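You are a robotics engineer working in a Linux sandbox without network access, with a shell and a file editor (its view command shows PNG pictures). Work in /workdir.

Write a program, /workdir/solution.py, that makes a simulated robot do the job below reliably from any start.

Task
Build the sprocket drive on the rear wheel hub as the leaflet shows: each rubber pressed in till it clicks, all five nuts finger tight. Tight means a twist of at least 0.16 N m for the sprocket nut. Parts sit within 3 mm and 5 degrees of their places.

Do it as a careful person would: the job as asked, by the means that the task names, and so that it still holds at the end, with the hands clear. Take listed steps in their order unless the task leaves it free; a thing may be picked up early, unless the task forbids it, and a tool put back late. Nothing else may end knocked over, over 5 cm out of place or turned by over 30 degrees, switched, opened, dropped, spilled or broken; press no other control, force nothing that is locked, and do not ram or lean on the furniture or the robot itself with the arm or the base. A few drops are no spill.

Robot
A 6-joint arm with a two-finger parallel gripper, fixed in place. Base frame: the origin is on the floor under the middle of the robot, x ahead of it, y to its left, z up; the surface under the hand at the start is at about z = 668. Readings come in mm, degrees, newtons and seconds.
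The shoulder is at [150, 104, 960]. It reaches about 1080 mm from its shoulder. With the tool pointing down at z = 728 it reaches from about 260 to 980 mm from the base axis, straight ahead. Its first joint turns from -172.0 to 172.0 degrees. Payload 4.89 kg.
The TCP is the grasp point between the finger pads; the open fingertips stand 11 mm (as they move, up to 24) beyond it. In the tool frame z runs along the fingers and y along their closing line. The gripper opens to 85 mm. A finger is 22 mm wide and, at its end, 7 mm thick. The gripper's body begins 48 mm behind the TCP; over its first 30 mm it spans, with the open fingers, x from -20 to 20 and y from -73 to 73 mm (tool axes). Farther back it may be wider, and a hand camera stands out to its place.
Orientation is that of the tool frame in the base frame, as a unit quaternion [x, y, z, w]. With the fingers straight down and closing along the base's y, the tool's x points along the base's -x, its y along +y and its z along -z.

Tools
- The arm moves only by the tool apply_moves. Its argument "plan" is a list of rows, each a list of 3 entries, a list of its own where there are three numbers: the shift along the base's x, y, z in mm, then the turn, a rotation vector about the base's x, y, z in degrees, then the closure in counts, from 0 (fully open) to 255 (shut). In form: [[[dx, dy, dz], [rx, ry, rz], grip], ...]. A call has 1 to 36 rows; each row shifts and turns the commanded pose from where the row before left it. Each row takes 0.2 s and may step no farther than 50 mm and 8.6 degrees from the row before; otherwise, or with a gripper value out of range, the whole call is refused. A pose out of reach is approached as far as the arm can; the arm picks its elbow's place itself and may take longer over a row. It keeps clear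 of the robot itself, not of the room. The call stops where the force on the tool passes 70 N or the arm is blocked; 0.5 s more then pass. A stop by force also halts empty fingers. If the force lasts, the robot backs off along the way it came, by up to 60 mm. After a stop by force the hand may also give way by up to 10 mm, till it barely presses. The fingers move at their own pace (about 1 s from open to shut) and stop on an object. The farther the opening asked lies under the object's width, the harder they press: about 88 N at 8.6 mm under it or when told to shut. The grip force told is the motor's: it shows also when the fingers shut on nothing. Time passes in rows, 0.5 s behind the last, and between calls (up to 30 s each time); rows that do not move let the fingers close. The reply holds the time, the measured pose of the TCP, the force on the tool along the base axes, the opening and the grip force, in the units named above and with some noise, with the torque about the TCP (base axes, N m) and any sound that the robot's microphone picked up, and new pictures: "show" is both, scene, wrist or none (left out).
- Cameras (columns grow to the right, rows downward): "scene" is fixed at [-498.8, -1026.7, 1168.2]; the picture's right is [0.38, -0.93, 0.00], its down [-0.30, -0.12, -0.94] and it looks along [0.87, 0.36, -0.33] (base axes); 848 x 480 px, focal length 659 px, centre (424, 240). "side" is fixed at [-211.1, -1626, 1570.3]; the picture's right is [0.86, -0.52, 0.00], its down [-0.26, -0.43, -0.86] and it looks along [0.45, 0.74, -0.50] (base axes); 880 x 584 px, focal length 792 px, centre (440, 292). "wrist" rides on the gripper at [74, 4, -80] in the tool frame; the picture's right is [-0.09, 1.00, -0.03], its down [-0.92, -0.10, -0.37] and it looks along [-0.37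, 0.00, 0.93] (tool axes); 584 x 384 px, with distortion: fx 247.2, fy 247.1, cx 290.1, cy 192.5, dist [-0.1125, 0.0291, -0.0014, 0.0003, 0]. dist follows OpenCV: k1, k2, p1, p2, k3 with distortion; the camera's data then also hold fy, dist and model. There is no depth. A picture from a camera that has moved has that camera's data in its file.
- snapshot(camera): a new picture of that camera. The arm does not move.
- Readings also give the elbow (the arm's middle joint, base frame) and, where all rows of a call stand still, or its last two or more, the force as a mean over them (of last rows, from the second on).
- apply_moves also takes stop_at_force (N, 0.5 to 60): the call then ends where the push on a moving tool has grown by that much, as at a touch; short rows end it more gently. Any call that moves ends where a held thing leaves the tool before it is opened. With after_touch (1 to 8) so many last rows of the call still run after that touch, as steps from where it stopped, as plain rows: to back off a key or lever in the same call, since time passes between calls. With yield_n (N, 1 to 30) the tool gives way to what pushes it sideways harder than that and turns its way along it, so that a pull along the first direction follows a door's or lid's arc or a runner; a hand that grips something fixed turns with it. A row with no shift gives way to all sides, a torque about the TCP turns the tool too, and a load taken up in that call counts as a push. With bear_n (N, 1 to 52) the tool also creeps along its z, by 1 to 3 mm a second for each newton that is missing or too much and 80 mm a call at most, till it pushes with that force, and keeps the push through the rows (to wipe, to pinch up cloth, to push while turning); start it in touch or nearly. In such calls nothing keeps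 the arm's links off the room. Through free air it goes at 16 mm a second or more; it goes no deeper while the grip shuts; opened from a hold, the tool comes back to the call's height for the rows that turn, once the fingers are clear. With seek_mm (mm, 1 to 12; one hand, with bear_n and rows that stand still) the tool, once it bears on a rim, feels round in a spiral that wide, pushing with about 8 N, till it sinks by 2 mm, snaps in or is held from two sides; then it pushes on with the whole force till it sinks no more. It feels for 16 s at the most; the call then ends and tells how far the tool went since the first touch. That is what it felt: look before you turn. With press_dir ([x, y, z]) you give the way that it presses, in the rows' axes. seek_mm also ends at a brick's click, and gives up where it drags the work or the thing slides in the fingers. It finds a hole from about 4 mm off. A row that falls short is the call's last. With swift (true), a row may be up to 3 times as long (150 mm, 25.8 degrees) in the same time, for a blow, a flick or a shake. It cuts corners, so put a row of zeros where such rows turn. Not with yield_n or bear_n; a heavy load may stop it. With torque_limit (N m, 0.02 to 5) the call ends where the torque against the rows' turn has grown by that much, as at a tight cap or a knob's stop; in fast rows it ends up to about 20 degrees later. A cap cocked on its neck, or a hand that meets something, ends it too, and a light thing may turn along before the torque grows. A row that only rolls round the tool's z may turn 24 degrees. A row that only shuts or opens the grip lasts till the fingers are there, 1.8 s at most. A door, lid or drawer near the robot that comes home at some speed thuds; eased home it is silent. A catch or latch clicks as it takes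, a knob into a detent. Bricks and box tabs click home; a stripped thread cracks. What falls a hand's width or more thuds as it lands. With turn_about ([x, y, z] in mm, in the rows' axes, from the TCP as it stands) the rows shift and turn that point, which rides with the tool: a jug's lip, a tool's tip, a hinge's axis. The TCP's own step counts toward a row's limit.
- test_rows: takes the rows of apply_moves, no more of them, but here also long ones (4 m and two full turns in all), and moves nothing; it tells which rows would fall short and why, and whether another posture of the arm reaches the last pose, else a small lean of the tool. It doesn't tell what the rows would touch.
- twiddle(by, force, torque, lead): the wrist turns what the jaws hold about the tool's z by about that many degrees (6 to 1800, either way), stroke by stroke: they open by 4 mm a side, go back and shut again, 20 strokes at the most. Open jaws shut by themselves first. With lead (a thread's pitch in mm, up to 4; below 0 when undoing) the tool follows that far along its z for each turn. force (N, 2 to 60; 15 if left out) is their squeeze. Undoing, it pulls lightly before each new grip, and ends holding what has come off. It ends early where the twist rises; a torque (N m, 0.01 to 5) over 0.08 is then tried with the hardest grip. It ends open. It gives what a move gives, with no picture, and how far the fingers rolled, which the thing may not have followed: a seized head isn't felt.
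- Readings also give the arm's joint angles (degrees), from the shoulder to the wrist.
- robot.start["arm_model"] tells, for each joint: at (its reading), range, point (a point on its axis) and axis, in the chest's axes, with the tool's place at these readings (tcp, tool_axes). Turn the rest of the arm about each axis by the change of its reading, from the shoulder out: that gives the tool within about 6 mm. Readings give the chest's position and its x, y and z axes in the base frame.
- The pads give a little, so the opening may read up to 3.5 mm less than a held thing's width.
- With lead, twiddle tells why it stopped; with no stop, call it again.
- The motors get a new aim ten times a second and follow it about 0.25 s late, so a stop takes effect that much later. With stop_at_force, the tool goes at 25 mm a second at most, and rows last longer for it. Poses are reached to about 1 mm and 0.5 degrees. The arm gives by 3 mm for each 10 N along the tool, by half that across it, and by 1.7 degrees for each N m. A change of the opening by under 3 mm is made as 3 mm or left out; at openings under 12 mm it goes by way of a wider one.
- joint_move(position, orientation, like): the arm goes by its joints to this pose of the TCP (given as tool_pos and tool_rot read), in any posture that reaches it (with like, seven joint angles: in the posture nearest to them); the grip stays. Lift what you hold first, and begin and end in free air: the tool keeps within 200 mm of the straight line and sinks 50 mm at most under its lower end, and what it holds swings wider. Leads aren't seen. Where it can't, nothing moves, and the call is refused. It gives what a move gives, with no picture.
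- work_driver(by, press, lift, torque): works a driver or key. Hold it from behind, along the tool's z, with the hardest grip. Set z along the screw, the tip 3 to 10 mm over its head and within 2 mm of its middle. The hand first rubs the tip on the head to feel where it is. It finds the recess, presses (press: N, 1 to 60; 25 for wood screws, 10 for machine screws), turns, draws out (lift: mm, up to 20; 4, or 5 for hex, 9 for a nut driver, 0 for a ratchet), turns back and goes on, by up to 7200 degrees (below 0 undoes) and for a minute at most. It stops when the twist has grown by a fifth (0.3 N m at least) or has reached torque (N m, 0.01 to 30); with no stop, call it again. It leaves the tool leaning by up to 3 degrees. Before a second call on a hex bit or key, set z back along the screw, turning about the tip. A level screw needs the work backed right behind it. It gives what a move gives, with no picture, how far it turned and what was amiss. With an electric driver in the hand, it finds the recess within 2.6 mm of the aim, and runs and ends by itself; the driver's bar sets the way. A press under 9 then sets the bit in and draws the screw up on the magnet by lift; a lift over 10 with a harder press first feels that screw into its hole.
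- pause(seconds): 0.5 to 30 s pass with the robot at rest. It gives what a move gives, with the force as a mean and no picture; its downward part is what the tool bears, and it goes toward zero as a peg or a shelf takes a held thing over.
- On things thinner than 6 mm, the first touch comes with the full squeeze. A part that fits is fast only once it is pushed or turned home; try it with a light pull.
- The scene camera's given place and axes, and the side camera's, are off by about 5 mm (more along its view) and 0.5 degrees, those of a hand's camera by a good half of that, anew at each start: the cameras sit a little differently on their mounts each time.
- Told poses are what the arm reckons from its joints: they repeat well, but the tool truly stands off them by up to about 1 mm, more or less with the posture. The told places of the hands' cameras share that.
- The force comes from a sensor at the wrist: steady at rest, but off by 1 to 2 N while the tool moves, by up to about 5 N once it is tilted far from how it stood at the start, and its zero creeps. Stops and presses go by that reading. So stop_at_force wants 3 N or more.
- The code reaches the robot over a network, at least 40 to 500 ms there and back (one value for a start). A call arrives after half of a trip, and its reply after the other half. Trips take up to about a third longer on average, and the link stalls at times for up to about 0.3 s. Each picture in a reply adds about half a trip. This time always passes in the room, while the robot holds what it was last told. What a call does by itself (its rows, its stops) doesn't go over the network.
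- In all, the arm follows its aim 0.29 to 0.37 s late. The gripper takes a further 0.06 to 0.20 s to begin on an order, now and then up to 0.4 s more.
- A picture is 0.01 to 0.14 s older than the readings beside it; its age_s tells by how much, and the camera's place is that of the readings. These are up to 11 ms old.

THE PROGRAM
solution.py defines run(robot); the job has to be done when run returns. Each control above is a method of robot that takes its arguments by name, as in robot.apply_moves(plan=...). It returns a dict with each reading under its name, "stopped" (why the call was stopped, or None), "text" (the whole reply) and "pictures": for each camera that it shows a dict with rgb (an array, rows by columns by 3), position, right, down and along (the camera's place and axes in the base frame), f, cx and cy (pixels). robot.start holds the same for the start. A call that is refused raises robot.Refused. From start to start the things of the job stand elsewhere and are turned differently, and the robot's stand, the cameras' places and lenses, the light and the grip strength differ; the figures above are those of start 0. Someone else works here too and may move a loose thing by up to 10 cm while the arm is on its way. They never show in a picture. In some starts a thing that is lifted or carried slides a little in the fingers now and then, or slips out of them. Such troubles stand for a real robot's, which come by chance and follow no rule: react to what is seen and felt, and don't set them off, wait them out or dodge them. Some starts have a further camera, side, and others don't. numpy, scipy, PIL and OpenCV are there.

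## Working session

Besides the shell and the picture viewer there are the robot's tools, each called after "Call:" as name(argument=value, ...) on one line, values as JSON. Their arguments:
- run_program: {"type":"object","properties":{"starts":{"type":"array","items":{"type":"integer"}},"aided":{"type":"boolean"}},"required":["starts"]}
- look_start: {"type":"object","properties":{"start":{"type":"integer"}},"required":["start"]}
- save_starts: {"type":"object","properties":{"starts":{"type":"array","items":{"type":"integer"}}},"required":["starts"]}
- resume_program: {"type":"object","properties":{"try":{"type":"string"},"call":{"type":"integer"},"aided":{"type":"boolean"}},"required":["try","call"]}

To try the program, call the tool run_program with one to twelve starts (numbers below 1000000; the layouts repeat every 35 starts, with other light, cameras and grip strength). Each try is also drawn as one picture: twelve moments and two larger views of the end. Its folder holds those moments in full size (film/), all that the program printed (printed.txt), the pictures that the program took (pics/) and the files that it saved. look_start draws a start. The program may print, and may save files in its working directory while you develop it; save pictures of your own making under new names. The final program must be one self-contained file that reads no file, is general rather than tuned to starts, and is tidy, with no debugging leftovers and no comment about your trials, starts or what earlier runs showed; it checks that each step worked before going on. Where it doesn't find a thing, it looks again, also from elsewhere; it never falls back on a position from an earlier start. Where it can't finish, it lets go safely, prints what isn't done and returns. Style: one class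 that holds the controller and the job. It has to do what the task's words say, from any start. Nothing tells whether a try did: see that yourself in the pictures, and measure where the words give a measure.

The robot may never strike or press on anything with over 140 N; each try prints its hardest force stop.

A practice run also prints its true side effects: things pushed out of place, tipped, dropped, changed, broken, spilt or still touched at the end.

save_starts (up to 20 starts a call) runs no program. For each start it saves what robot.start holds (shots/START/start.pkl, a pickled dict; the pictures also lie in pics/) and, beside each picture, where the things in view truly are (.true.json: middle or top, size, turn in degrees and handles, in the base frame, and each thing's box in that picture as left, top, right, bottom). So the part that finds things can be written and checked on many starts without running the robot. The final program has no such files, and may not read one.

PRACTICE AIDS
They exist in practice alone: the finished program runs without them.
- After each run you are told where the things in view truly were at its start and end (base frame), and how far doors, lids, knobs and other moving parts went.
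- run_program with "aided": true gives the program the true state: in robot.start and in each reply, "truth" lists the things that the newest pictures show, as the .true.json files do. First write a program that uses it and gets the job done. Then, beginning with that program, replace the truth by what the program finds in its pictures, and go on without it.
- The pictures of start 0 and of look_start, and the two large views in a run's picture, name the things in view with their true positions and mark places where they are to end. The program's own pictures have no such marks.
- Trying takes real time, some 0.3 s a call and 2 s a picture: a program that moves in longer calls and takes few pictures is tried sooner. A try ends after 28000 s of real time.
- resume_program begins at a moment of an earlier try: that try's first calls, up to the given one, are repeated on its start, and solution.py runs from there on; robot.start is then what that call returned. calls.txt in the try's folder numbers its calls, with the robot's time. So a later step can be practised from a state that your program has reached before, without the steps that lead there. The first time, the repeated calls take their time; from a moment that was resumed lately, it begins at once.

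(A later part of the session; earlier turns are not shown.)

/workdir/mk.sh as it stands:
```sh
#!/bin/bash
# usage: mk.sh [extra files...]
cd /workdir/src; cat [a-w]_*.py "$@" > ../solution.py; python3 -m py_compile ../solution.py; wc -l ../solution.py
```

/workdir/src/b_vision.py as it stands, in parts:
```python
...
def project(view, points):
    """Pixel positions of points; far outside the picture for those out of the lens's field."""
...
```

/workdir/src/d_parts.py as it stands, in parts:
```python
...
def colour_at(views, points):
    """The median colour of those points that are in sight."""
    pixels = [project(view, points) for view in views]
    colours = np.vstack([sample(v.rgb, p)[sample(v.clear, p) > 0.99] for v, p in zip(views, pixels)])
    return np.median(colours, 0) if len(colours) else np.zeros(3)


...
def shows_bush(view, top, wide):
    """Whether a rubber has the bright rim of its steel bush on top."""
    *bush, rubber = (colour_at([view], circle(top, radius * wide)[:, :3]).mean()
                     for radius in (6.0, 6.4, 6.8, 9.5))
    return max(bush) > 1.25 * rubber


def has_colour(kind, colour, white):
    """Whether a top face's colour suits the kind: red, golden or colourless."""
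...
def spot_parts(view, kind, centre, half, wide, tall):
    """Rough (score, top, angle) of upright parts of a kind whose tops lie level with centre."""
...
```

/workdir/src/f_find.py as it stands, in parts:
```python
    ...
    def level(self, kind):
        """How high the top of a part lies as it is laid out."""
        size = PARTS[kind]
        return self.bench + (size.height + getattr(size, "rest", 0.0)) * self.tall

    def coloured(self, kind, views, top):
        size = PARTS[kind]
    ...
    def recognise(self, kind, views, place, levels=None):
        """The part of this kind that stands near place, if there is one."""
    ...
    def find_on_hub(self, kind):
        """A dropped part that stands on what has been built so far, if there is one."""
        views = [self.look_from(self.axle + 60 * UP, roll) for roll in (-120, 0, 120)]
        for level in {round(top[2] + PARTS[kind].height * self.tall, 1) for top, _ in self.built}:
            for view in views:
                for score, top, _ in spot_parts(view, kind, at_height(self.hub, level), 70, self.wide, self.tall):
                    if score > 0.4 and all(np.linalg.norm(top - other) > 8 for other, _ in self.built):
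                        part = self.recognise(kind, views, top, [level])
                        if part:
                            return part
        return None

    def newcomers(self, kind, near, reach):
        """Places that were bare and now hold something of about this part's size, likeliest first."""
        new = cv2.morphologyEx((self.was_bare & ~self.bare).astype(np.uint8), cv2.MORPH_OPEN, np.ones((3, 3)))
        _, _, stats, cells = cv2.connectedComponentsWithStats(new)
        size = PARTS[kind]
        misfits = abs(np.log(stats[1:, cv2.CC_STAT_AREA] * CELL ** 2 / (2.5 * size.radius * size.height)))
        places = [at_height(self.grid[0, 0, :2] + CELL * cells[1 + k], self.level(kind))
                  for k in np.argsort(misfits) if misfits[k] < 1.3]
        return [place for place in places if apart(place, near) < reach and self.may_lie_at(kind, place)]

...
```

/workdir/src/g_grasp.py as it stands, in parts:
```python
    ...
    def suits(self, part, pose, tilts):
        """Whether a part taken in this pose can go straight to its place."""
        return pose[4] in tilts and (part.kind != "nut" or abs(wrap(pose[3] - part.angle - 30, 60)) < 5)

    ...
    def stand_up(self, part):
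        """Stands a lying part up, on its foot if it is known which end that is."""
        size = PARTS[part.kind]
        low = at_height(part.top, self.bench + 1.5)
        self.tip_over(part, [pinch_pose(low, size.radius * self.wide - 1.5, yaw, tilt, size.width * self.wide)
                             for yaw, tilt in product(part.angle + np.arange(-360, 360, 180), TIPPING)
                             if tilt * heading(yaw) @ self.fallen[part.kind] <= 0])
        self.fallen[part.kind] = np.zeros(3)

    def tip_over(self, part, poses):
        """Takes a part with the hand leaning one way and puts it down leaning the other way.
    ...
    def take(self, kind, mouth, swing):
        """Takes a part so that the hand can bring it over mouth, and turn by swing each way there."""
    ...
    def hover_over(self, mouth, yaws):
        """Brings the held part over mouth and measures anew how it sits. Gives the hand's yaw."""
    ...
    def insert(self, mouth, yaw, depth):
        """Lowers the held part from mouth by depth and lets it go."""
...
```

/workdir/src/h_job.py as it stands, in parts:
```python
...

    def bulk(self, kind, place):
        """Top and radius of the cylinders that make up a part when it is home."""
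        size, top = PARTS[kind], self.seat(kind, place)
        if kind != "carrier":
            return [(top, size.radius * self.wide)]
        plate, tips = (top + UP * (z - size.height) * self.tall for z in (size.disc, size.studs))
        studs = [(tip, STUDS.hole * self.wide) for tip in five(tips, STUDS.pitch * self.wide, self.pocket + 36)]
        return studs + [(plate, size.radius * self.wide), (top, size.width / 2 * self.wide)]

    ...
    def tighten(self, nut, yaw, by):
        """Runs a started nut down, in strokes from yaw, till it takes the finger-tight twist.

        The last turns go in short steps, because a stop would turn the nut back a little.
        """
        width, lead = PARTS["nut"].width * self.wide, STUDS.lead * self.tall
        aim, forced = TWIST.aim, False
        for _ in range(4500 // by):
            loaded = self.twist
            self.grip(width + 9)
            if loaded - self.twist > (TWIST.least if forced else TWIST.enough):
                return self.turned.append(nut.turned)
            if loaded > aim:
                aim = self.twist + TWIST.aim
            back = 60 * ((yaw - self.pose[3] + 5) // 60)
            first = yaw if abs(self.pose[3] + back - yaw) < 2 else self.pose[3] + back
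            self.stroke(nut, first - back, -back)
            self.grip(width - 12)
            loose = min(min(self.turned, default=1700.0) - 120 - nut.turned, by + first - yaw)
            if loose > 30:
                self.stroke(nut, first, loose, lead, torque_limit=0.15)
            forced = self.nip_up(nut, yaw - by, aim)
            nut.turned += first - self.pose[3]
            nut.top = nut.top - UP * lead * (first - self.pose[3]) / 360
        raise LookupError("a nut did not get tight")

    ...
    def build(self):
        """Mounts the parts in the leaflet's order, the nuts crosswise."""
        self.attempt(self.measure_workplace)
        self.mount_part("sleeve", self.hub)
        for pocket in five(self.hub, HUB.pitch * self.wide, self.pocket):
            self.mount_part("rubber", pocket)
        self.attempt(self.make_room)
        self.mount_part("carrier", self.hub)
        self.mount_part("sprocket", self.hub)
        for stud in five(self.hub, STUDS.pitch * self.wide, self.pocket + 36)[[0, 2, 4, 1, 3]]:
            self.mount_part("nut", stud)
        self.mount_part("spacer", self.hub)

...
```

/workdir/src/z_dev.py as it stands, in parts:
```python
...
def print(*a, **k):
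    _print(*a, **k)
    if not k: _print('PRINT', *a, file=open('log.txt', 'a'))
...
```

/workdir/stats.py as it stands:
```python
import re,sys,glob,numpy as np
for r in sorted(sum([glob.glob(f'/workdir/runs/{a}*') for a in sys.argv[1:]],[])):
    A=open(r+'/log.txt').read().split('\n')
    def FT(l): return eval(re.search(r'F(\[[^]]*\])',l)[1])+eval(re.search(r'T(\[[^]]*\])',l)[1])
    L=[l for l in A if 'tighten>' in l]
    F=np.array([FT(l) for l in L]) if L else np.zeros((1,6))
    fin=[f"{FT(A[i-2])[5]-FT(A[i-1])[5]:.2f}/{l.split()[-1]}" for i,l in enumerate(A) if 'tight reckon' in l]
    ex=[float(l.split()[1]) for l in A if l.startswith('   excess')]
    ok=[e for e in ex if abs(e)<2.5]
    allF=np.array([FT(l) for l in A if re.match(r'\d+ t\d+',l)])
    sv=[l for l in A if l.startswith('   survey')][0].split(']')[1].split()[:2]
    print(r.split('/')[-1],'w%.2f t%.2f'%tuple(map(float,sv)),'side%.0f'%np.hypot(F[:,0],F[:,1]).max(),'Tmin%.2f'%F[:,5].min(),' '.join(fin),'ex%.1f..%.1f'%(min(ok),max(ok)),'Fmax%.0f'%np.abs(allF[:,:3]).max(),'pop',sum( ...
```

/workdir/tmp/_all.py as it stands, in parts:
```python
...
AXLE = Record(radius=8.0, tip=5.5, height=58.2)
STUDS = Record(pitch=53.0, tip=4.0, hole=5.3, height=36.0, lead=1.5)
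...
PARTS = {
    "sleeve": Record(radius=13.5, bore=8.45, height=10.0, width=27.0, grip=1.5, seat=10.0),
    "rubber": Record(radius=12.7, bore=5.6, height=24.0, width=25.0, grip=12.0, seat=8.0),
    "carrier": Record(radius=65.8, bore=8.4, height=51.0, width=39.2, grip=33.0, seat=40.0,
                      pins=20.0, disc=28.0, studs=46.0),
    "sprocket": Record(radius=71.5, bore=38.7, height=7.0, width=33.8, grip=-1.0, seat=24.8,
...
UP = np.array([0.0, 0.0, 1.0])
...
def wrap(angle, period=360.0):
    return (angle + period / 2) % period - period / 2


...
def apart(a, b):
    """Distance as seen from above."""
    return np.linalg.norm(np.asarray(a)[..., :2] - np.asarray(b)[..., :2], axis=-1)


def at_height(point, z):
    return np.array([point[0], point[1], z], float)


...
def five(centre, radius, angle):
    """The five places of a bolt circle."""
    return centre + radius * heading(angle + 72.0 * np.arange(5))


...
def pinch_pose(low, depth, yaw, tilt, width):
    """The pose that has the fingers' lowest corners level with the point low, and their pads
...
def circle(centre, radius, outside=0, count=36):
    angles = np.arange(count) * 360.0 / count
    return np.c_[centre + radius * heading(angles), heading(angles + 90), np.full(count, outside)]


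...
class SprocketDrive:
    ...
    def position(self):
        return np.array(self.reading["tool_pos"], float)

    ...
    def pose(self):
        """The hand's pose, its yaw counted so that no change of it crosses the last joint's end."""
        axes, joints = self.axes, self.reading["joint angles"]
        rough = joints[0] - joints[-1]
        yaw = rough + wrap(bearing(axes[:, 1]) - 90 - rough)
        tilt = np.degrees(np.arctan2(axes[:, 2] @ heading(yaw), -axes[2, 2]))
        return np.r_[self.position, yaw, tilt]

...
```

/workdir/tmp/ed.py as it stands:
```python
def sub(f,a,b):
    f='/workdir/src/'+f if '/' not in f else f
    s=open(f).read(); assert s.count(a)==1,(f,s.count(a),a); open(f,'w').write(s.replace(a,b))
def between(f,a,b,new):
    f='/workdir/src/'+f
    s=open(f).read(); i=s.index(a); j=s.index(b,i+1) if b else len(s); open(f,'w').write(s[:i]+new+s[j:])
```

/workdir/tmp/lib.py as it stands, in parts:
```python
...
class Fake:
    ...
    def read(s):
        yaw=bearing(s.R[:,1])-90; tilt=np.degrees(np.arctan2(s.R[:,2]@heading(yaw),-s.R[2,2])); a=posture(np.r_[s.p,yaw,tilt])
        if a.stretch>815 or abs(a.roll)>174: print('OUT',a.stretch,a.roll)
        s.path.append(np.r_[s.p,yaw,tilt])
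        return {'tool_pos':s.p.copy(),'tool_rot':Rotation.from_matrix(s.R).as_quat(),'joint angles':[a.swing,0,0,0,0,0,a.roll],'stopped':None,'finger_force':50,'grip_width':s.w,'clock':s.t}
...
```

Call:
run_program(starts=[121,124,130,131,132,133], aided=true)

```text
start 121: the program ran to its end; ended at 1666 s after 721 calls; force stops 0; side effects: none; picture: runs/021_start121/film.png
truly, at the start (base frame, mm): distance sleeve middle [260.0, 611.0, 777.0], turned 148.0 degrees; sprocket carrier middle [75.0, 686.0, 800.0], turned 23.0 degrees; rear sprocket middle [563.0, 754.0, 789.0], turned 66.0 degrees; wheel spacer middle [688.0, 524.0, 779.0], turned -162.0 degrees; cush rubber middle [-4.0, 531.0, 785.0], turned -65.0 degrees; cush rubber middle [194.0, 473.0, 785.0], turned 43.0 degrees; cush rubber middle [577.0, 532.0, 785.0], turned 169.0 degrees; cush rubber middle [100.0, 522.0, 785.0], turned -63.0 degrees; cush rubber middle [247.0, 706.0, 785.0], turned 167.0 degrees; sprocket nut middle [478.0, 512.0, 777.0], turned -165.0 degrees; sprocket nut middle [372.0, 460.0, 777.0], turned 8.0 degrees; sprocket nut middle [367.0, 542.0, 777.0], turned 100.0 degrees; sprocket nut middle [418.0, 537.0, 777.0], turned 6.0 degrees; sprocket nut middle [643.0, 573.0, 777.0], turned 64.0 degrees
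truly, at the end (base frame, mm): distance sleeve middle [383.0, 678.0, 855.0], turned 147.0 degrees; sprocket carrier middle [383.0, 678.0, 866.0], turned 3.0 degrees; rear sprocket middle [384.0, 678.0, 874.0], turned 75.0 degrees; wheel spacer middle [383.0, 678.0, 904.0], turned -161.0 degrees; cush rubber middle [339.0, 689.0, 845.0], turned -81.0 degrees; cush rubber middle [412.0, 643.0, 845.0], turned 21.0 degrees; cush rubber middle [380.0, 723.0, 845.0], turned 164.0 degrees; cush rubber middle [359.0, 639.0, 845.0], turned -2.0 degrees; cush rubber middle [426.0, 695.0, 845.0], turned 76.0 degrees; sprocket nut middle [437.0, 664.0, 885.0], turned -146.0 degrees; sprocket nut middle [348.0, 721.0, 885.0], turned -82.0 degrees; sprocket nut middle [414.0, 725.0, 885.0], turned 157.0 degrees; sprocket nut middle [331.0, 658.0, 885.0], turned -22.0 degrees; sprocket nut middle [386.0, 622.0, 885.0], turned -93.0 degrees; hub leaflet middle [385.0, 952.0, 920.0], turned 1.0 degrees; sprocket rest middle [582.0, 735.0, 778.0], turned 24.0 degrees
Trying again: the rubber is no longer where it was.
The sprocket drive is built.

start 124: the program ran to its end; ended at 1552 s after 677 calls; force stops 0; side effects: none; picture: runs/021_start124/film.png
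truly, at the start (base frame, mm): distance sleeve middle [615.0, -73.0, 845.0], turned 37.0 degrees; sprocket carrier middle [834.0, 32.0, 869.0], turned 154.0 degrees; rear sprocket middle [772.0, -412.0, 859.0], turned 106.0 degrees; wheel spacer middle [542.0, -424.0, 847.0], turned -108.0 degrees; cush rubber middle [664.0, -181.0, 853.0], turned -72.0 degrees; cush rubber middle [603.0, 165.0, 853.0], turned -25.0 degrees; cush rubber middle [904.0, -122.0, 853.0], turned 79.0 degrees; cush rubber middle [559.0, -163.0, 853.0], turned -86.0 degrees; cush rubber middle [738.0, 237.0, 853.0], turned -62.0 degrees; sprocket nut middle [650.0, -107.0, 846.0], turned -129.0 degrees; sprocket nut middle [598.0, -248.0, 846.0], turned 108.0 degrees; sprocket nut middle [655.0, -314.0, 846.0], turned 25.0 degrees; sprocket nut middle [549.0, -237.0, 846.0], turned 19.0 degrees; sprocket nut middle [607.0, -389.0, 846.0], turned -66.0 degrees
truly, at the end (base frame, mm): distance sleeve middle [774.0, -195.0, 923.0], turned 34.0 degrees; sprocket carrier middle [774.0, -194.0, 934.0], turned 119.0 degrees; rear sprocket middle [774.0, -194.0, 942.0], turned 120.0 degrees; wheel spacer middle [774.0, -194.0, 971.0], turned -110.0 degrees; cush rubber middle [738.0, -162.0, 913.0], turned -95.0 degrees; cush rubber middle [822.0, -200.0, 913.0], turned 24.0 degrees; cush rubber middle [794.0, -150.0, 913.0], turned 125.0 degrees; cush rubber middle [731.0, -218.0, 913.0], turned -94.0 degrees; cush rubber middle [783.0, -242.0, 913.0], turned -53.0 degrees; sprocket nut middle [762.0, -136.0, 952.0], turned 3.0 degrees; sprocket nut middle [826.0, -165.0, 952.0], turned -118.0 degrees; sprocket nut middle [818.0, -235.0, 952.0], turned 120.0 degrees; sprocket nut middle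 [749.0, -249.0, 952.0], turned 53.0 degrees; sprocket nut middle [714.0, -187.0, 952.0], turned 115.0 degrees; hub leaflet middle [1042.0, -252.0, 982.0], turned -98.0 degrees; sprocket rest middle [758.0, -430.0, 847.0], turned -86.0 degrees
Trying again: the fingers did not close on the sleeve.
The sprocket drive is built.

start 130: the program ran to its end; ended at 1397 s after 632 calls; force stops 0; side effects: none; picture: runs/021_start130/film.png
truly, at the start (base frame, mm): distance sleeve middle [732.0, -492.0, 722.0], turned -74.0 degrees; sprocket carrier middle [524.0, 69.0, 743.0], turned -23.0 degrees; rear sprocket middle [840.0, -506.0, 734.0], turned -46.0 degrees; wheel spacer middle [549.0, -267.0, 724.0], turned 135.0 degrees; cush rubber middle [621.0, -153.0, 729.0], turned 20.0 degrees; cush rubber middle [722.0, -301.0, 729.0], turned 70.0 degrees; cush rubber middle [728.0, -396.0, 729.0], turned -128.0 degrees; cush rubber middle [743.0, -185.0, 729.0], turned -167.0 degrees; cush rubber middle [669.0, -219.0, 729.0], turned 55.0 degrees; sprocket nut middle [633.0, -474.0, 722.0], turned -180.0 degrees; sprocket nut middle [691.0, -155.0, 722.0], turned 151.0 degrees; sprocket nut middle [586.0, -337.0, 722.0], turned -31.0 degrees; sprocket nut middle [646.0, -553.0, 722.0], turned 134.0 degrees; sprocket nut middle [651.0, -329.0, 722.0], turned -9.0 degrees
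truly, at the end (base frame, mm): distance sleeve middle [837.0, -288.0, 791.0], turned -75.0 degrees; sprocket carrier middle [837.0, -288.0, 801.0], turned -7.0 degrees; rear sprocket middle [838.0, -288.0, 808.0], turned -79.0 degrees; wheel spacer middle [837.0, -288.0, 835.0], turned 134.0 degrees; cush rubber middle [883.0, -279.0, 782.0], turned -26.0 degrees; cush rubber middle [806.0, -322.0, 782.0], turned 110.0 degrees; cush rubber middle [795.0, -269.0, 782.0], turned 175.0 degrees; cush rubber middle [860.0, -329.0, 782.0], turned 141.0 degrees; cush rubber middle [843.0, -242.0, 782.0], turned 63.0 degrees; sprocket nut middle [781.0, -299.0, 818.0], turned 45.0 degrees; sprocket nut middle [810.0, -238.0, 818.0], turned -14.0 degrees; sprocket nut middle [889.0, -313.0, 818.0], turned 165.0 degrees; sprocket nut middle [830.0, -345.0, 818.0], turned 161.0 degrees; sprocket nut middle [877.0, -246.0, 818.0], turned 48.0 degrees; hub leaflet middle [1060.0, -113.0, 843.0], turned -61.0 degrees; sprocket rest middle [855.0, -496.0, 723.0], turned -89.0 degrees
Trying again: the nut is no longer where it was.
The sprocket drive is built.

start 131: the program ran to its end; ended at 1634 s after 764 calls; force stops 0; side effects: none; picture: runs/021_start131/film.png
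truly, at the start (base frame, mm): distance sleeve middle [943.0, -46.0, 763.0], turned 18.0 degrees; sprocket carrier middle [686.0, 173.0, 784.0], turned 93.0 degrees; rear sprocket middle [938.0, -193.0, 774.0], turned 145.0 degrees; wheel spacer middle [564.0, 34.0, 765.0], turned 109.0 degrees; cush rubber middle [666.0, -186.0, 770.0], turned -164.0 degrees; cush rubber middle [776.0, 66.0, 770.0], turned 166.0 degrees; cush rubber middle [519.0, 231.0, 770.0], turned 84.0 degrees; cush rubber middle [839.0, 192.0, 770.0], turned -43.0 degrees; cush rubber middle [547.0, -78.0, 770.0], turned 165.0 degrees; sprocket nut middle [780.0, -89.0, 763.0], turned -137.0 degrees; sprocket nut middle [890.0, -304.0, 763.0], turned -91.0 degrees; sprocket nut middle [750.0, -226.0, 763.0], turned -36.0 degrees; sprocket nut middle [706.0, -147.0, 763.0], turned 116.0 degrees; sprocket nut middle [854.0, -126.0, 763.0], turned -151.0 degrees; cylinder head leaflet middle [373.0, 457.0, 880.0], turned 128.0 degrees; knurled cover nut middle [654.0, 448.0, 873.0], turned 128.0 degrees
truly, at the end (base frame, mm): distance sleeve middle [839.0, -18.0, 835.0], turned 15.0 degrees; sprocket carrier middle [839.0, -18.0, 845.0], turned 91.0 degrees; rear sprocket middle [839.0, -18.0, 853.0], turned 19.0 degrees; wheel spacer middle [839.0, -18.0, 880.0], turned 114.0 degrees; cush rubber middle [800.0, -19.0, 826.0], turned -43.0 degrees; cush rubber middle [870.0, 6.0, 826.0], turned 22.0 degrees; cush rubber middle [871.0, -40.0, 826.0], turned -39.0 degrees; cush rubber middle [826.0, 19.0, 826.0], turned 21.0 degrees; cush rubber middle [828.0, -56.0, 826.0], turned 169.0 degrees; sprocket nut middle [800.0, -47.0, 862.0], turned -82.0 degrees; sprocket nut middle [888.0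, -17.0, 862.0], turned -139.0 degrees; sprocket nut middle [799.0, 10.0, 862.0], turned -77.0 degrees; sprocket nut middle [855.0, -64.0, 862.0], turned -143.0 degrees; sprocket nut middle [853.0, 28.0, 862.0], turned -135.0 degrees; hub leaflet middle [1049.0, 128.0, 880.0], turned -52.0 degrees; sprocket rest middle [937.0, -193.0, 764.0], turned -21.0 degrees
The sprocket drive is built.

start 132: the program ran to its end; ended at 1623 s after 665 calls; force stops 0; side effects: none; picture: runs/021_start132/film.png
truly, at the start (base frame, mm): distance sleeve middle [551.0, -428.0, 770.0], turned 70.0 degrees; sprocket carrier middle [634.0, -83.0, 791.0], turned 150.0 degrees; rear sprocket middle [689.0, -525.0, 782.0], turned -67.0 degrees; wheel spacer middle [785.0, -346.0, 772.0], turned -179.0 degrees; cush rubber middle [422.0, -22.0, 777.0], turned 163.0 degrees; cush rubber middle [454.0, -111.0, 777.0], turned 48.0 degrees; cush rubber middle [754.0, -194.0, 777.0], turned -73.0 degrees; cush rubber middle [397.0, -302.0, 777.0], turned 115.0 degrees; cush rubber middle [479.0, -168.0, 777.0], turned -148.0 degrees; sprocket nut middle [419.0, -451.0, 771.0], turned -25.0 degrees; sprocket nut middle [478.0, -460.0, 771.0], turned 1.0 degrees; sprocket nut middle [530.0, -349.0, 771.0], turned 112.0 degrees; sprocket nut middle [607.0, -242.0, 771.0], turned -81.0 degrees; sprocket nut middle [577.0, -315.0, 771.0], turned -132.0 degrees; sprocket rest middle [711.0, -531.0, 772.0], turned -56.0 degrees
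truly, at the end (base frame, mm): distance sleeve middle [684.0, -366.0, 841.0], turned 72.0 degrees; sprocket carrier middle [684.0, -366.0, 851.0], turned 135.0 degrees; rear sprocket middle [684.0, -365.0, 858.0], turned -82.0 degrees; wheel spacer middle [684.0, -366.0, 885.0], turned 133.0 degrees; cush rubber middle [654.0, -395.0, 831.0], turned 152.0 degrees; cush rubber middle [703.0, -403.0, 831.0], turned 112.0 degrees; cush rubber middle [725.0, -359.0, 831.0], turned -91.0 degrees; cush rubber middle [690.0, -325.0, 831.0], turned 172.0 degrees; cush rubber middle [647.0, -347.0, 831.0], turned 131.0 degrees; sprocket nut middle [675.0, -416.0, 867.0], turned 150.0 degrees; sprocket nut middle [661.0, -320.0, 867.0], turned 141.0 degrees; sprocket nut middle [729.0, -389.0, 867.0], turned -147.0 degrees; sprocket nut middle [633.0, -373.0, 867.0], turned -28.0 degrees; sprocket nut middle [720.0, -330.0, 867.0], turned -141.0 degrees; hub leaflet middle [935.0, -437.0, 910.0], turned -80.0 degrees; sprocket rest middle [711.0, -531.0, 772.0], turned -55.0 degrees
The sprocket drive is built.

start 133: the program ran to its end; ended at 1778 s after 739 calls; force stops 0; side effects: none; picture: runs/021_start133/film.png
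truly, at the start (base frame, mm): distance sleeve middle [487.0, -675.0, 851.0], turned -57.0 degrees; sprocket carrier middle [745.0, -82.0, 874.0], turned 157.0 degrees; rear sprocket middle [861.0, -614.0, 864.0], turned -21.0 degrees; wheel spacer middle [534.0, -284.0, 853.0], turned 168.0 degrees; cush rubber middle [786.0, -280.0, 858.0], turned -48.0 degrees; cush rubber middle [428.0, -143.0, 858.0], turned 133.0 degrees; cush rubber middle [699.0, -241.0, 858.0], turned -113.0 degrees; cush rubber middle [613.0, -358.0, 858.0], turned 0.0 degrees; cush rubber middle [641.0, -225.0, 858.0], turned -2.0 degrees; sprocket nut middle [638.0, -445.0, 851.0], turned -165.0 degrees; sprocket nut middle [675.0, -537.0, 851.0], turned 100.0 degrees; sprocket nut middle [709.0, -628.0, 851.0], turned -148.0 degrees; sprocket nut middle [636.0, -563.0, 851.0], turned -12.0 degrees; sprocket nut middle [554.0, -503.0, 851.0], turned -36.0 degrees
truly, at the end (base frame, mm): distance sleeve middle [767.0, -381.0, 927.0], turned -58.0 degrees; sprocket carrier middle [767.0, -381.0, 938.0], turned 132.0 degrees; rear sprocket middle [767.0, -381.0, 946.0], turned -12.0 degrees; wheel spacer middle [767.0, -381.0, 975.0], turned 163.0 degrees; cush rubber middle [785.0, -421.0, 917.0], turned -154.0 degrees; cush rubber middle [729.0, -360.0, 917.0], turned 179.0 degrees; cush rubber middle [775.0, -339.0, 917.0], turned 32.0 degrees; cush rubber middle [735.0, -411.0, 917.0], turned 166.0 degrees; sprocket nut middle [714.0, -387.0, 956.0], turned 41.0 degrees; sprocket nut middle [813.0, -408.0, 956.0], turned 102.0 degrees; sprocket nut middle [756.0, -433.0, 956.0], turned 158.0 degrees; sprocket nut middle [745.0, -332.0, 956.0], turned 165.0 degrees; sprocket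 nut middle [807.0, -346.0, 956.0], turned 107.0 degrees; hub leaflet middle [1038.0, -269.0, 982.0], turned -87.0 degrees; sprocket rest middle [878.0, -619.0, 853.0], turned -80.0 degrees; fourth output gear middle [701.0, -714.0, 852.0], turned -27.0 degrees
The sprocket drive is built.
```

```bash
cd /workdir; python3 stats.py 021; python3 - <<'EOF'
import re,glob
for r in sorted(glob.glob('runs/021*')):
    A=open(r+'/log.txt').read().split('\n')
    lk=[(l.split()[1][:3],float(l.split()[2])) for l in A if l.startswith('   likeness')]
    print(r[-3:],'surveys',sum(l.startswith('   survey') for l in A),'visits',sum('look_round' in l and 'look v' in l for l in A)//2,'low true',sorted([x for x in lk if x[1]>.55],key=lambda x:x[1])[:3],'high false',sorted([x for x in lk if x[1]<=.55],key=lambda x:-x[1])[:3],'snaps',sum(l.count("snap") for l in A if 'heard' in l), set(re.findall(r"'heard': '([^']*)'",' '.join(A))))
EOF
```

```text
021_start121 w1.06 t1.15 side6 Tmin-0.07 0.41/0.54 0.48/0.43 0.39/1.04 0.47/0.51 0.48/-0.39 ex-0.3..0.4 Fmax52 pop 0 stops 0 offers 10 5
021_start124 w1.13 t1.15 side4 Tmin-0.01 0.40/1.20 0.35/1.01 0.35/1.81 0.45/1.09 0.30/0.92 ex-0.5..0.3 Fmax25 pop 0 stops 0 offers 10 5
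021_start130 w1.08 t1.04 side5 Tmin-0.04 0.36/0.57 0.39/1.39 0.39/1.06 0.46/0.97 0.44/0.47 ex-0.1..0.7 Fmax24 pop 0 stops 0 offers 10 5
021_start131 w0.91 t1.07 side8 Tmin-0.05 0.38/1.43 0.43/0.83 0.35/1.12 0.35/0.73 0.39/0.91 ex-0.5..0.3 Fmax43 pop 0 stops 0 offers 10 5
021_start132 w0.97 t1.04 side4 Tmin-0.04 0.35/0.73 0.33/0.33 0.34/0.52 0.42/1.06 0.37/0.32 ex-0.4..0.0 Fmax54 pop 0 stops 0 offers 9 5
021_start133 w1.01 t1.13 side6 Tmin-0.07 0.38/0.60 0.35/0.20 0.39/0.68 0.38/0.41 0.38/0.70 ex-0.3..1.1 Fmax17 pop 0 stops 0 offers 10 5
121 surveys 1 visits 21 low true [('sle', 0.8), ('car', 0.81), ('spa', 0.82)] high false [('rub', 0.03), ('rub', 0.0), ('nut', 0.0)] snaps 5 {'snap'}
124 surveys 1 visits 18 low true [('sle', 0.68), ('sle', 0.69), ('sle', 0.71)] high false [('sle', 0.0), ('sle', 0.0)] snaps 5 {'snap'}
130 surveys 1 visits 20 low true [('car', 0.65), ('sle', 0.7), ('nut', 0.71)] high false [('nut', 0.37), ('nut', -0.03), ('nut', -0.1)] snaps 5 {'snap'}
131 surveys 1 visits 20 low true [('rub', 0.72), ('nut', 0.72), ('rub', 0.75)] high false [('nut', 0.02), ('nut', 0.01), ('nut', -0.0)] snaps 5 {'snap'}
132 surveys 1 visits 18 low true [('spa', 0.64), ('sle', 0.7), ('rub', 0.78)] high false [] snaps 5 {'snap'}
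133 surveys 1 visits 22 low true [('sle', 0.71), ('spa', 0.74), ('car', 0.78)] high false [('sle', 0.24), ('sle', 0.23), ('sle', 0.23)] snaps 5 {'snap'}
```

View /workdir/runs/021_start133/film.png

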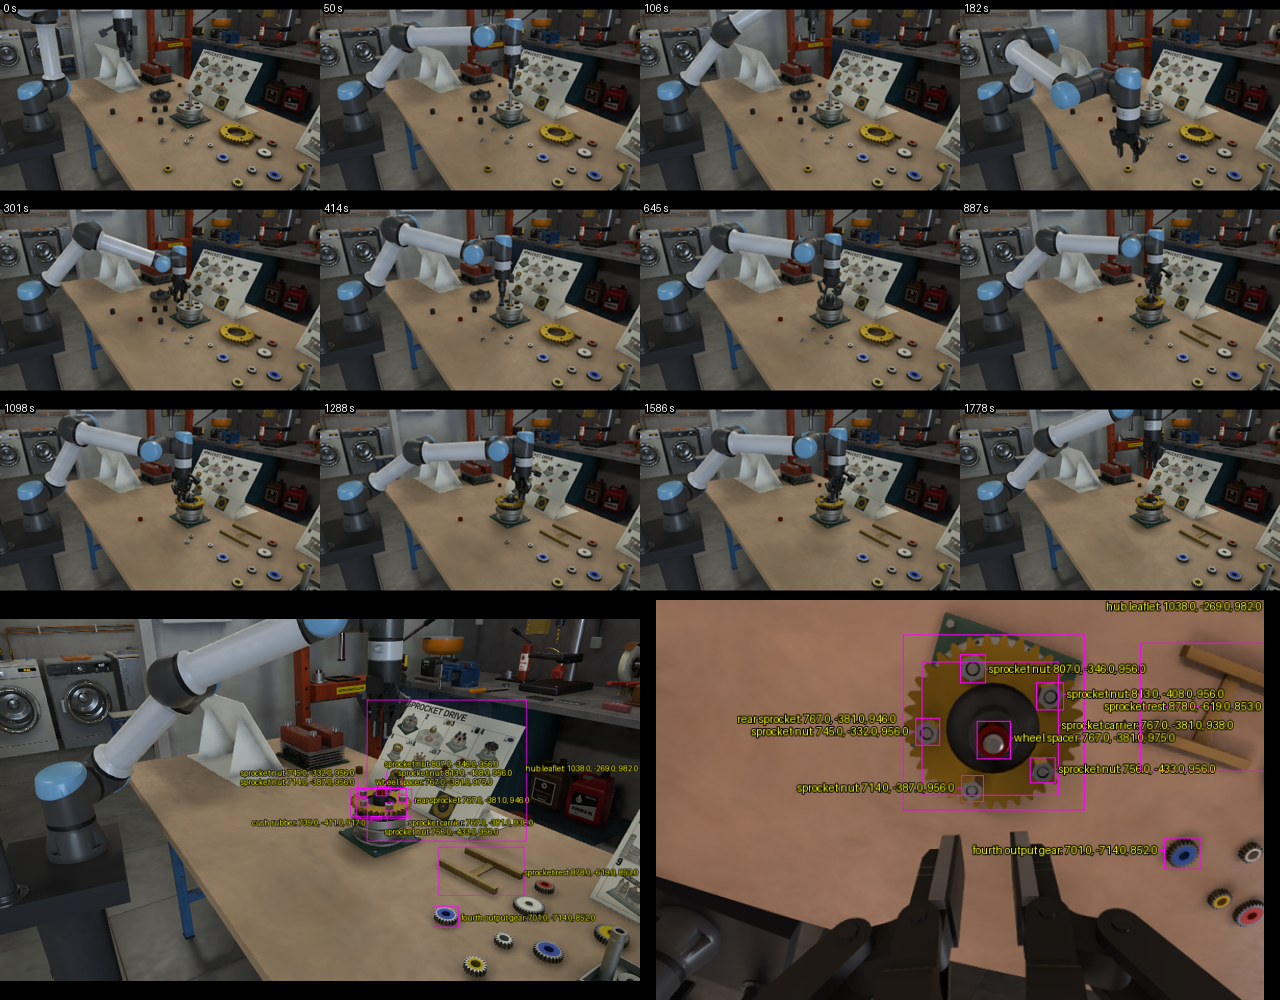

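```bash
cd /workdir; ./mk.sh; awk 'length>108{print FILENAME": "$0}' src/[a-w]_*.py; python3 - <<'EOF'
import ast,re
s=open('/workdir/solution.py').read(); t=ast.parse(s)
for n in ast.walk(t):
    if isinstance(n,ast.FunctionDef) and len(re.findall(r'\b'+n.name+r'\b',s))<2: print('unused',n.name)
    if isinstance(n,ast.FunctionDef):
        names=[x for x in ast.walk(n) if isinstance(x,ast.Name)]
        st={x.id for x in names if isinstance(x.ctx,ast.Store)}|{a.arg for a in n.args.args}; ld={x.id for x in names if isinstance(x.ctx,ast.Load)}
        if st-ld-{'_','self'}: print(n.name,st-ld-{'_'})
for a in set(re.findall(r'self\.(\w+)',s)):
    if len(re.findall(r'\b'+a+r'\b',s))<2: print('attr',a)
EOF
```

```text
1497 ../solution.py
src/b_vision.py:         return np.concatenate([project(view, half).astype(np.float32) for half in np.array_split(points, 2)])
src/d_parts.py:         rings += [circle(p, STUDS.hole * wide, count=20) for p in five(origin, STUDS.pitch * wide, values[3])]
src/d_parts.py:     flanks = [np.r_[side + share * end, UP, 0] for side in (flank, -flank) for share in np.linspace(-0.8, 0.8, 12)]
src/f_find.py:             spots = spot_parts(view, kind, centre, min(half, view.position[2] - centre[2]), self.wide, self.tall)
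src/f_find.py:                     best = Record(kind=kind, top=values[:3], angle=values[3], lean=values[4:], quality=quality)
src/f_find.py:                 part.inverted = kind == "rubber" and not any(shows_bush(v, part.top, self.wide) for v in views)
src/f_find.py:                 for score, top, _ in spot_parts(view, kind, at_height(self.hub, level), 70, self.wide, self.tall):
src/f_find.py:         new = cv2.morphologyEx((self.was_bare & ~self.bare).astype(np.uint8), cv2.MORPH_OPEN, np.ones((3, 3)))
src/f_find.py:                 if score > 0.4 and has_colour(kind, colour_at(views, circle(middle, 3.0)[:, :3]), self.white):
src/f_find.py:                         visited = [other for other in visited[:-1] if apart(other, self.hints[kind][0]) > 15]
src/g_grasp.py:             return 0.4 * abs(pose[4]) + poor_view + 150.0 * failures + 35.0 * (not self.suits(part, pose, tilts))
src/g_grasp.py:         self.tip_over(part, [pinch_pose(low, size.radius * self.wide - 1.5, yaw, tilt, size.width * self.wide)
src/h_job.py:         studs = [(tip, STUDS.hole * self.wide) for tip in five(tips, STUDS.pitch * self.wide, self.pocket + 36)]
src/h_job.py:             lacking = (force if self.position[2] < pose[2] + 6 else min(force, 15.0)) - (self.push - unloaded)
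src/h_job.py:         yaw = self.hover_over(mouth, wrap(self.pocket + 36 - self.held.angle, 72) + np.arange(-288, 289, 72))
unused __init__
slide_on {'place'}
```

```bash
cd /workdir/tmp; cat > e52.py <<'EOF'
from ed import *
sub('b_vision.py','''        return np.concatenate([project(view, half).astype(np.float32) for half in np.array_split(points, 2)])
''','''        return np.concatenate([np.float32(project(view, half)) for half in np.array_split(points, 2)])
''')
sub('d_parts.py','''        rings += [circle(p, STUDS.hole * wide, count=20) for p in five(origin, STUDS.pitch * wide, values[3])]
''','''        holes = five(origin, STUDS.pitch * wide, values[3])
        rings += [circle(p, STUDS.hole * wide, count=20) for p in holes]
''')
sub('d_parts.py','''    flanks = [np.r_[side + share * end, UP, 0] for side in (flank, -flank) for share in np.linspace(-0.8, 0.8, 12)]
''','''    flanks = [np.r_[side + share * end, UP, 0]
              for side in (flank, -flank) for share in np.linspace(-0.8, 0.8, 12)]
''')
sub('f_find.py','''            spots = spot_parts(view, kind, centre, min(half, view.position[2] - centre[2]), self.wide, self.tall)
            found''','''            reach = min(half, view.position[2] - centre[2])
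            spots = spot_parts(view, kind, centre, reach, self.wide, self.tall)
            found''')
sub('f_find.py','''                    best = Record(kind=kind, top=values[:3], angle=values[3], lean=values[4:], quality=quality)
''','''                    best.top, best.angle, best.lean = values[:3], values[3], values[4:]
                    best.quality = quality
''')
sub('f_find.py','''                part.inverted = kind == "rubber" and not any(shows_bush(v, part.top, self.wide) for v in views)
''','''                part.inverted = (kind == "rubber"
                                 and not any(shows_bush(view, part.top, self.wide) for view in views))
''')
between('f_find.py','''        for level in {round(top[2] + PARTS''','    def newcomers','''        levels = {round(top[2] + PARTS[kind].height * self.tall, 1) for top, _ in self.built}
        for level, view in product(levels, views):
            spots = spot_parts(view, kind, at_height(self.hub, level), 70, self.wide, self.tall)
            for score, top, _ in spots:
                if score > 0.4 and all(np.linalg.norm(top - other) > 8 for other, _ in self.built):
                    part = self.recognise(kind, views, top, [level])
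                    if part:
                        return part
        return None

''')
sub('f_find.py','''        new = cv2.morphologyEx((self.was_bare & ~self.bare).astype(np.uint8), cv2.MORPH_OPEN, np.ones((3, 3)))
''','''        new = cv2.morphologyEx(np.uint8(self.was_bare & ~self.bare), cv2.MORPH_OPEN, np.ones((3, 3)))
''')
sub('f_find.py','''                if score > 0.4 and has_colour(kind, colour_at(views, circle(middle, 3.0)[:, :3]), self.white):
''','''                colour = colour_at(views, circle(middle, 3.0)[:, :3])
                if score > 0.4 and has_colour(kind, colour, self.white):
''')
sub('f_find.py','''                        visited = [other for other in visited[:-1] if apart(other, self.hints[kind][0]) > 15]
''','''                        visited = [old for old in visited[:-1] if apart(old, self.hints[kind][0]) > 15]
''')
sub('g_grasp.py','''            return 0.4 * abs(pose[4]) + poor_view + 150.0 * failures + 35.0 * (not self.suits(part, pose, tilts))
''','''            regrasp = not self.suits(part, pose, tilts)
            return 0.4 * abs(pose[4]) + poor_view + 150.0 * failures + 35.0 * regrasp
''')
sub('g_grasp.py','''        low = at_height(part.top, self.bench + 1.5)
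        self.tip_over(part, [pinch_pose(low, size.radius * self.wide - 1.5, yaw, tilt, size.width * self.wide)
''','''        low, depth = at_height(part.top, self.bench + 1.5), size.radius * self.wide - 1.5
        self.tip_over(part, [pinch_pose(low, depth, yaw, tilt, size.width * self.wide)
''')
sub('h_job.py','''        studs = [(tip, STUDS.hole * self.wide) for tip in five(tips, STUDS.pitch * self.wide, self.pocket + 36)]
''','''        studs = [(tip, STUDS.hole * self.wide) for tip in self.studs(tips)]
''')
sub('h_job.py','''    def bulk(self''','''    def studs(self, centre):
        """Where the mounted carrier's studs stand: midway between the pockets."""
        return five(centre, STUDS.pitch * self.wide, self.pocket + 36)

    def bulk(self''')
sub('h_job.py','five(self.hub, STUDS.pitch * self.wide, self.pocket + 36)[[0, 2, 4, 1, 3]]','self.studs(self.hub)[[0, 2, 4, 1, 3]]')
sub('h_job.py','''            lacking = (force if self.position[2] < pose[2] + 6 else min(force, 15.0)) - (self.push - unloaded)
''','''            allowed = force if self.position[2] < pose[2] + 6 else min(force, 15.0)
            lacking = allowed - (self.push - unloaded)
''')
sub('h_job.py','''        yaw = self.hover_over(mouth, wrap(self.pocket + 36 - self.held.angle, 72) + np.arange(-288, 289, 72))
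''','''        aligned = wrap(self.pocket + 36 - self.held.angle, 72)
        yaw = self.hover_over(mouth, aligned + np.arange(-288, 289, 72))
''')
sub('h_job.py','''        size = PARTS[kind]
        self.take(kind, self.axle, 20.0)
        yaw = self.hover_over(self.axle, range(-300, 300, 10))
        self.insert(self.axle, yaw,''','''        size, mouth = PARTS[kind], place + UP * AXLE.height * self.tall
        self.take(kind, mouth, 20.0)
        yaw = self.hover_over(mouth, range(-300, 300, 10))
        self.insert(mouth, yaw,''')
sub('h_job.py','''                return self.turned.append(nut.turned)
''','''                self.turned.append(nut.turned)
                return
''')
EOF
python3 e52.py; cd ..; ./mk.sh z_dev.py
```

```text
1571 ../solution.py
```

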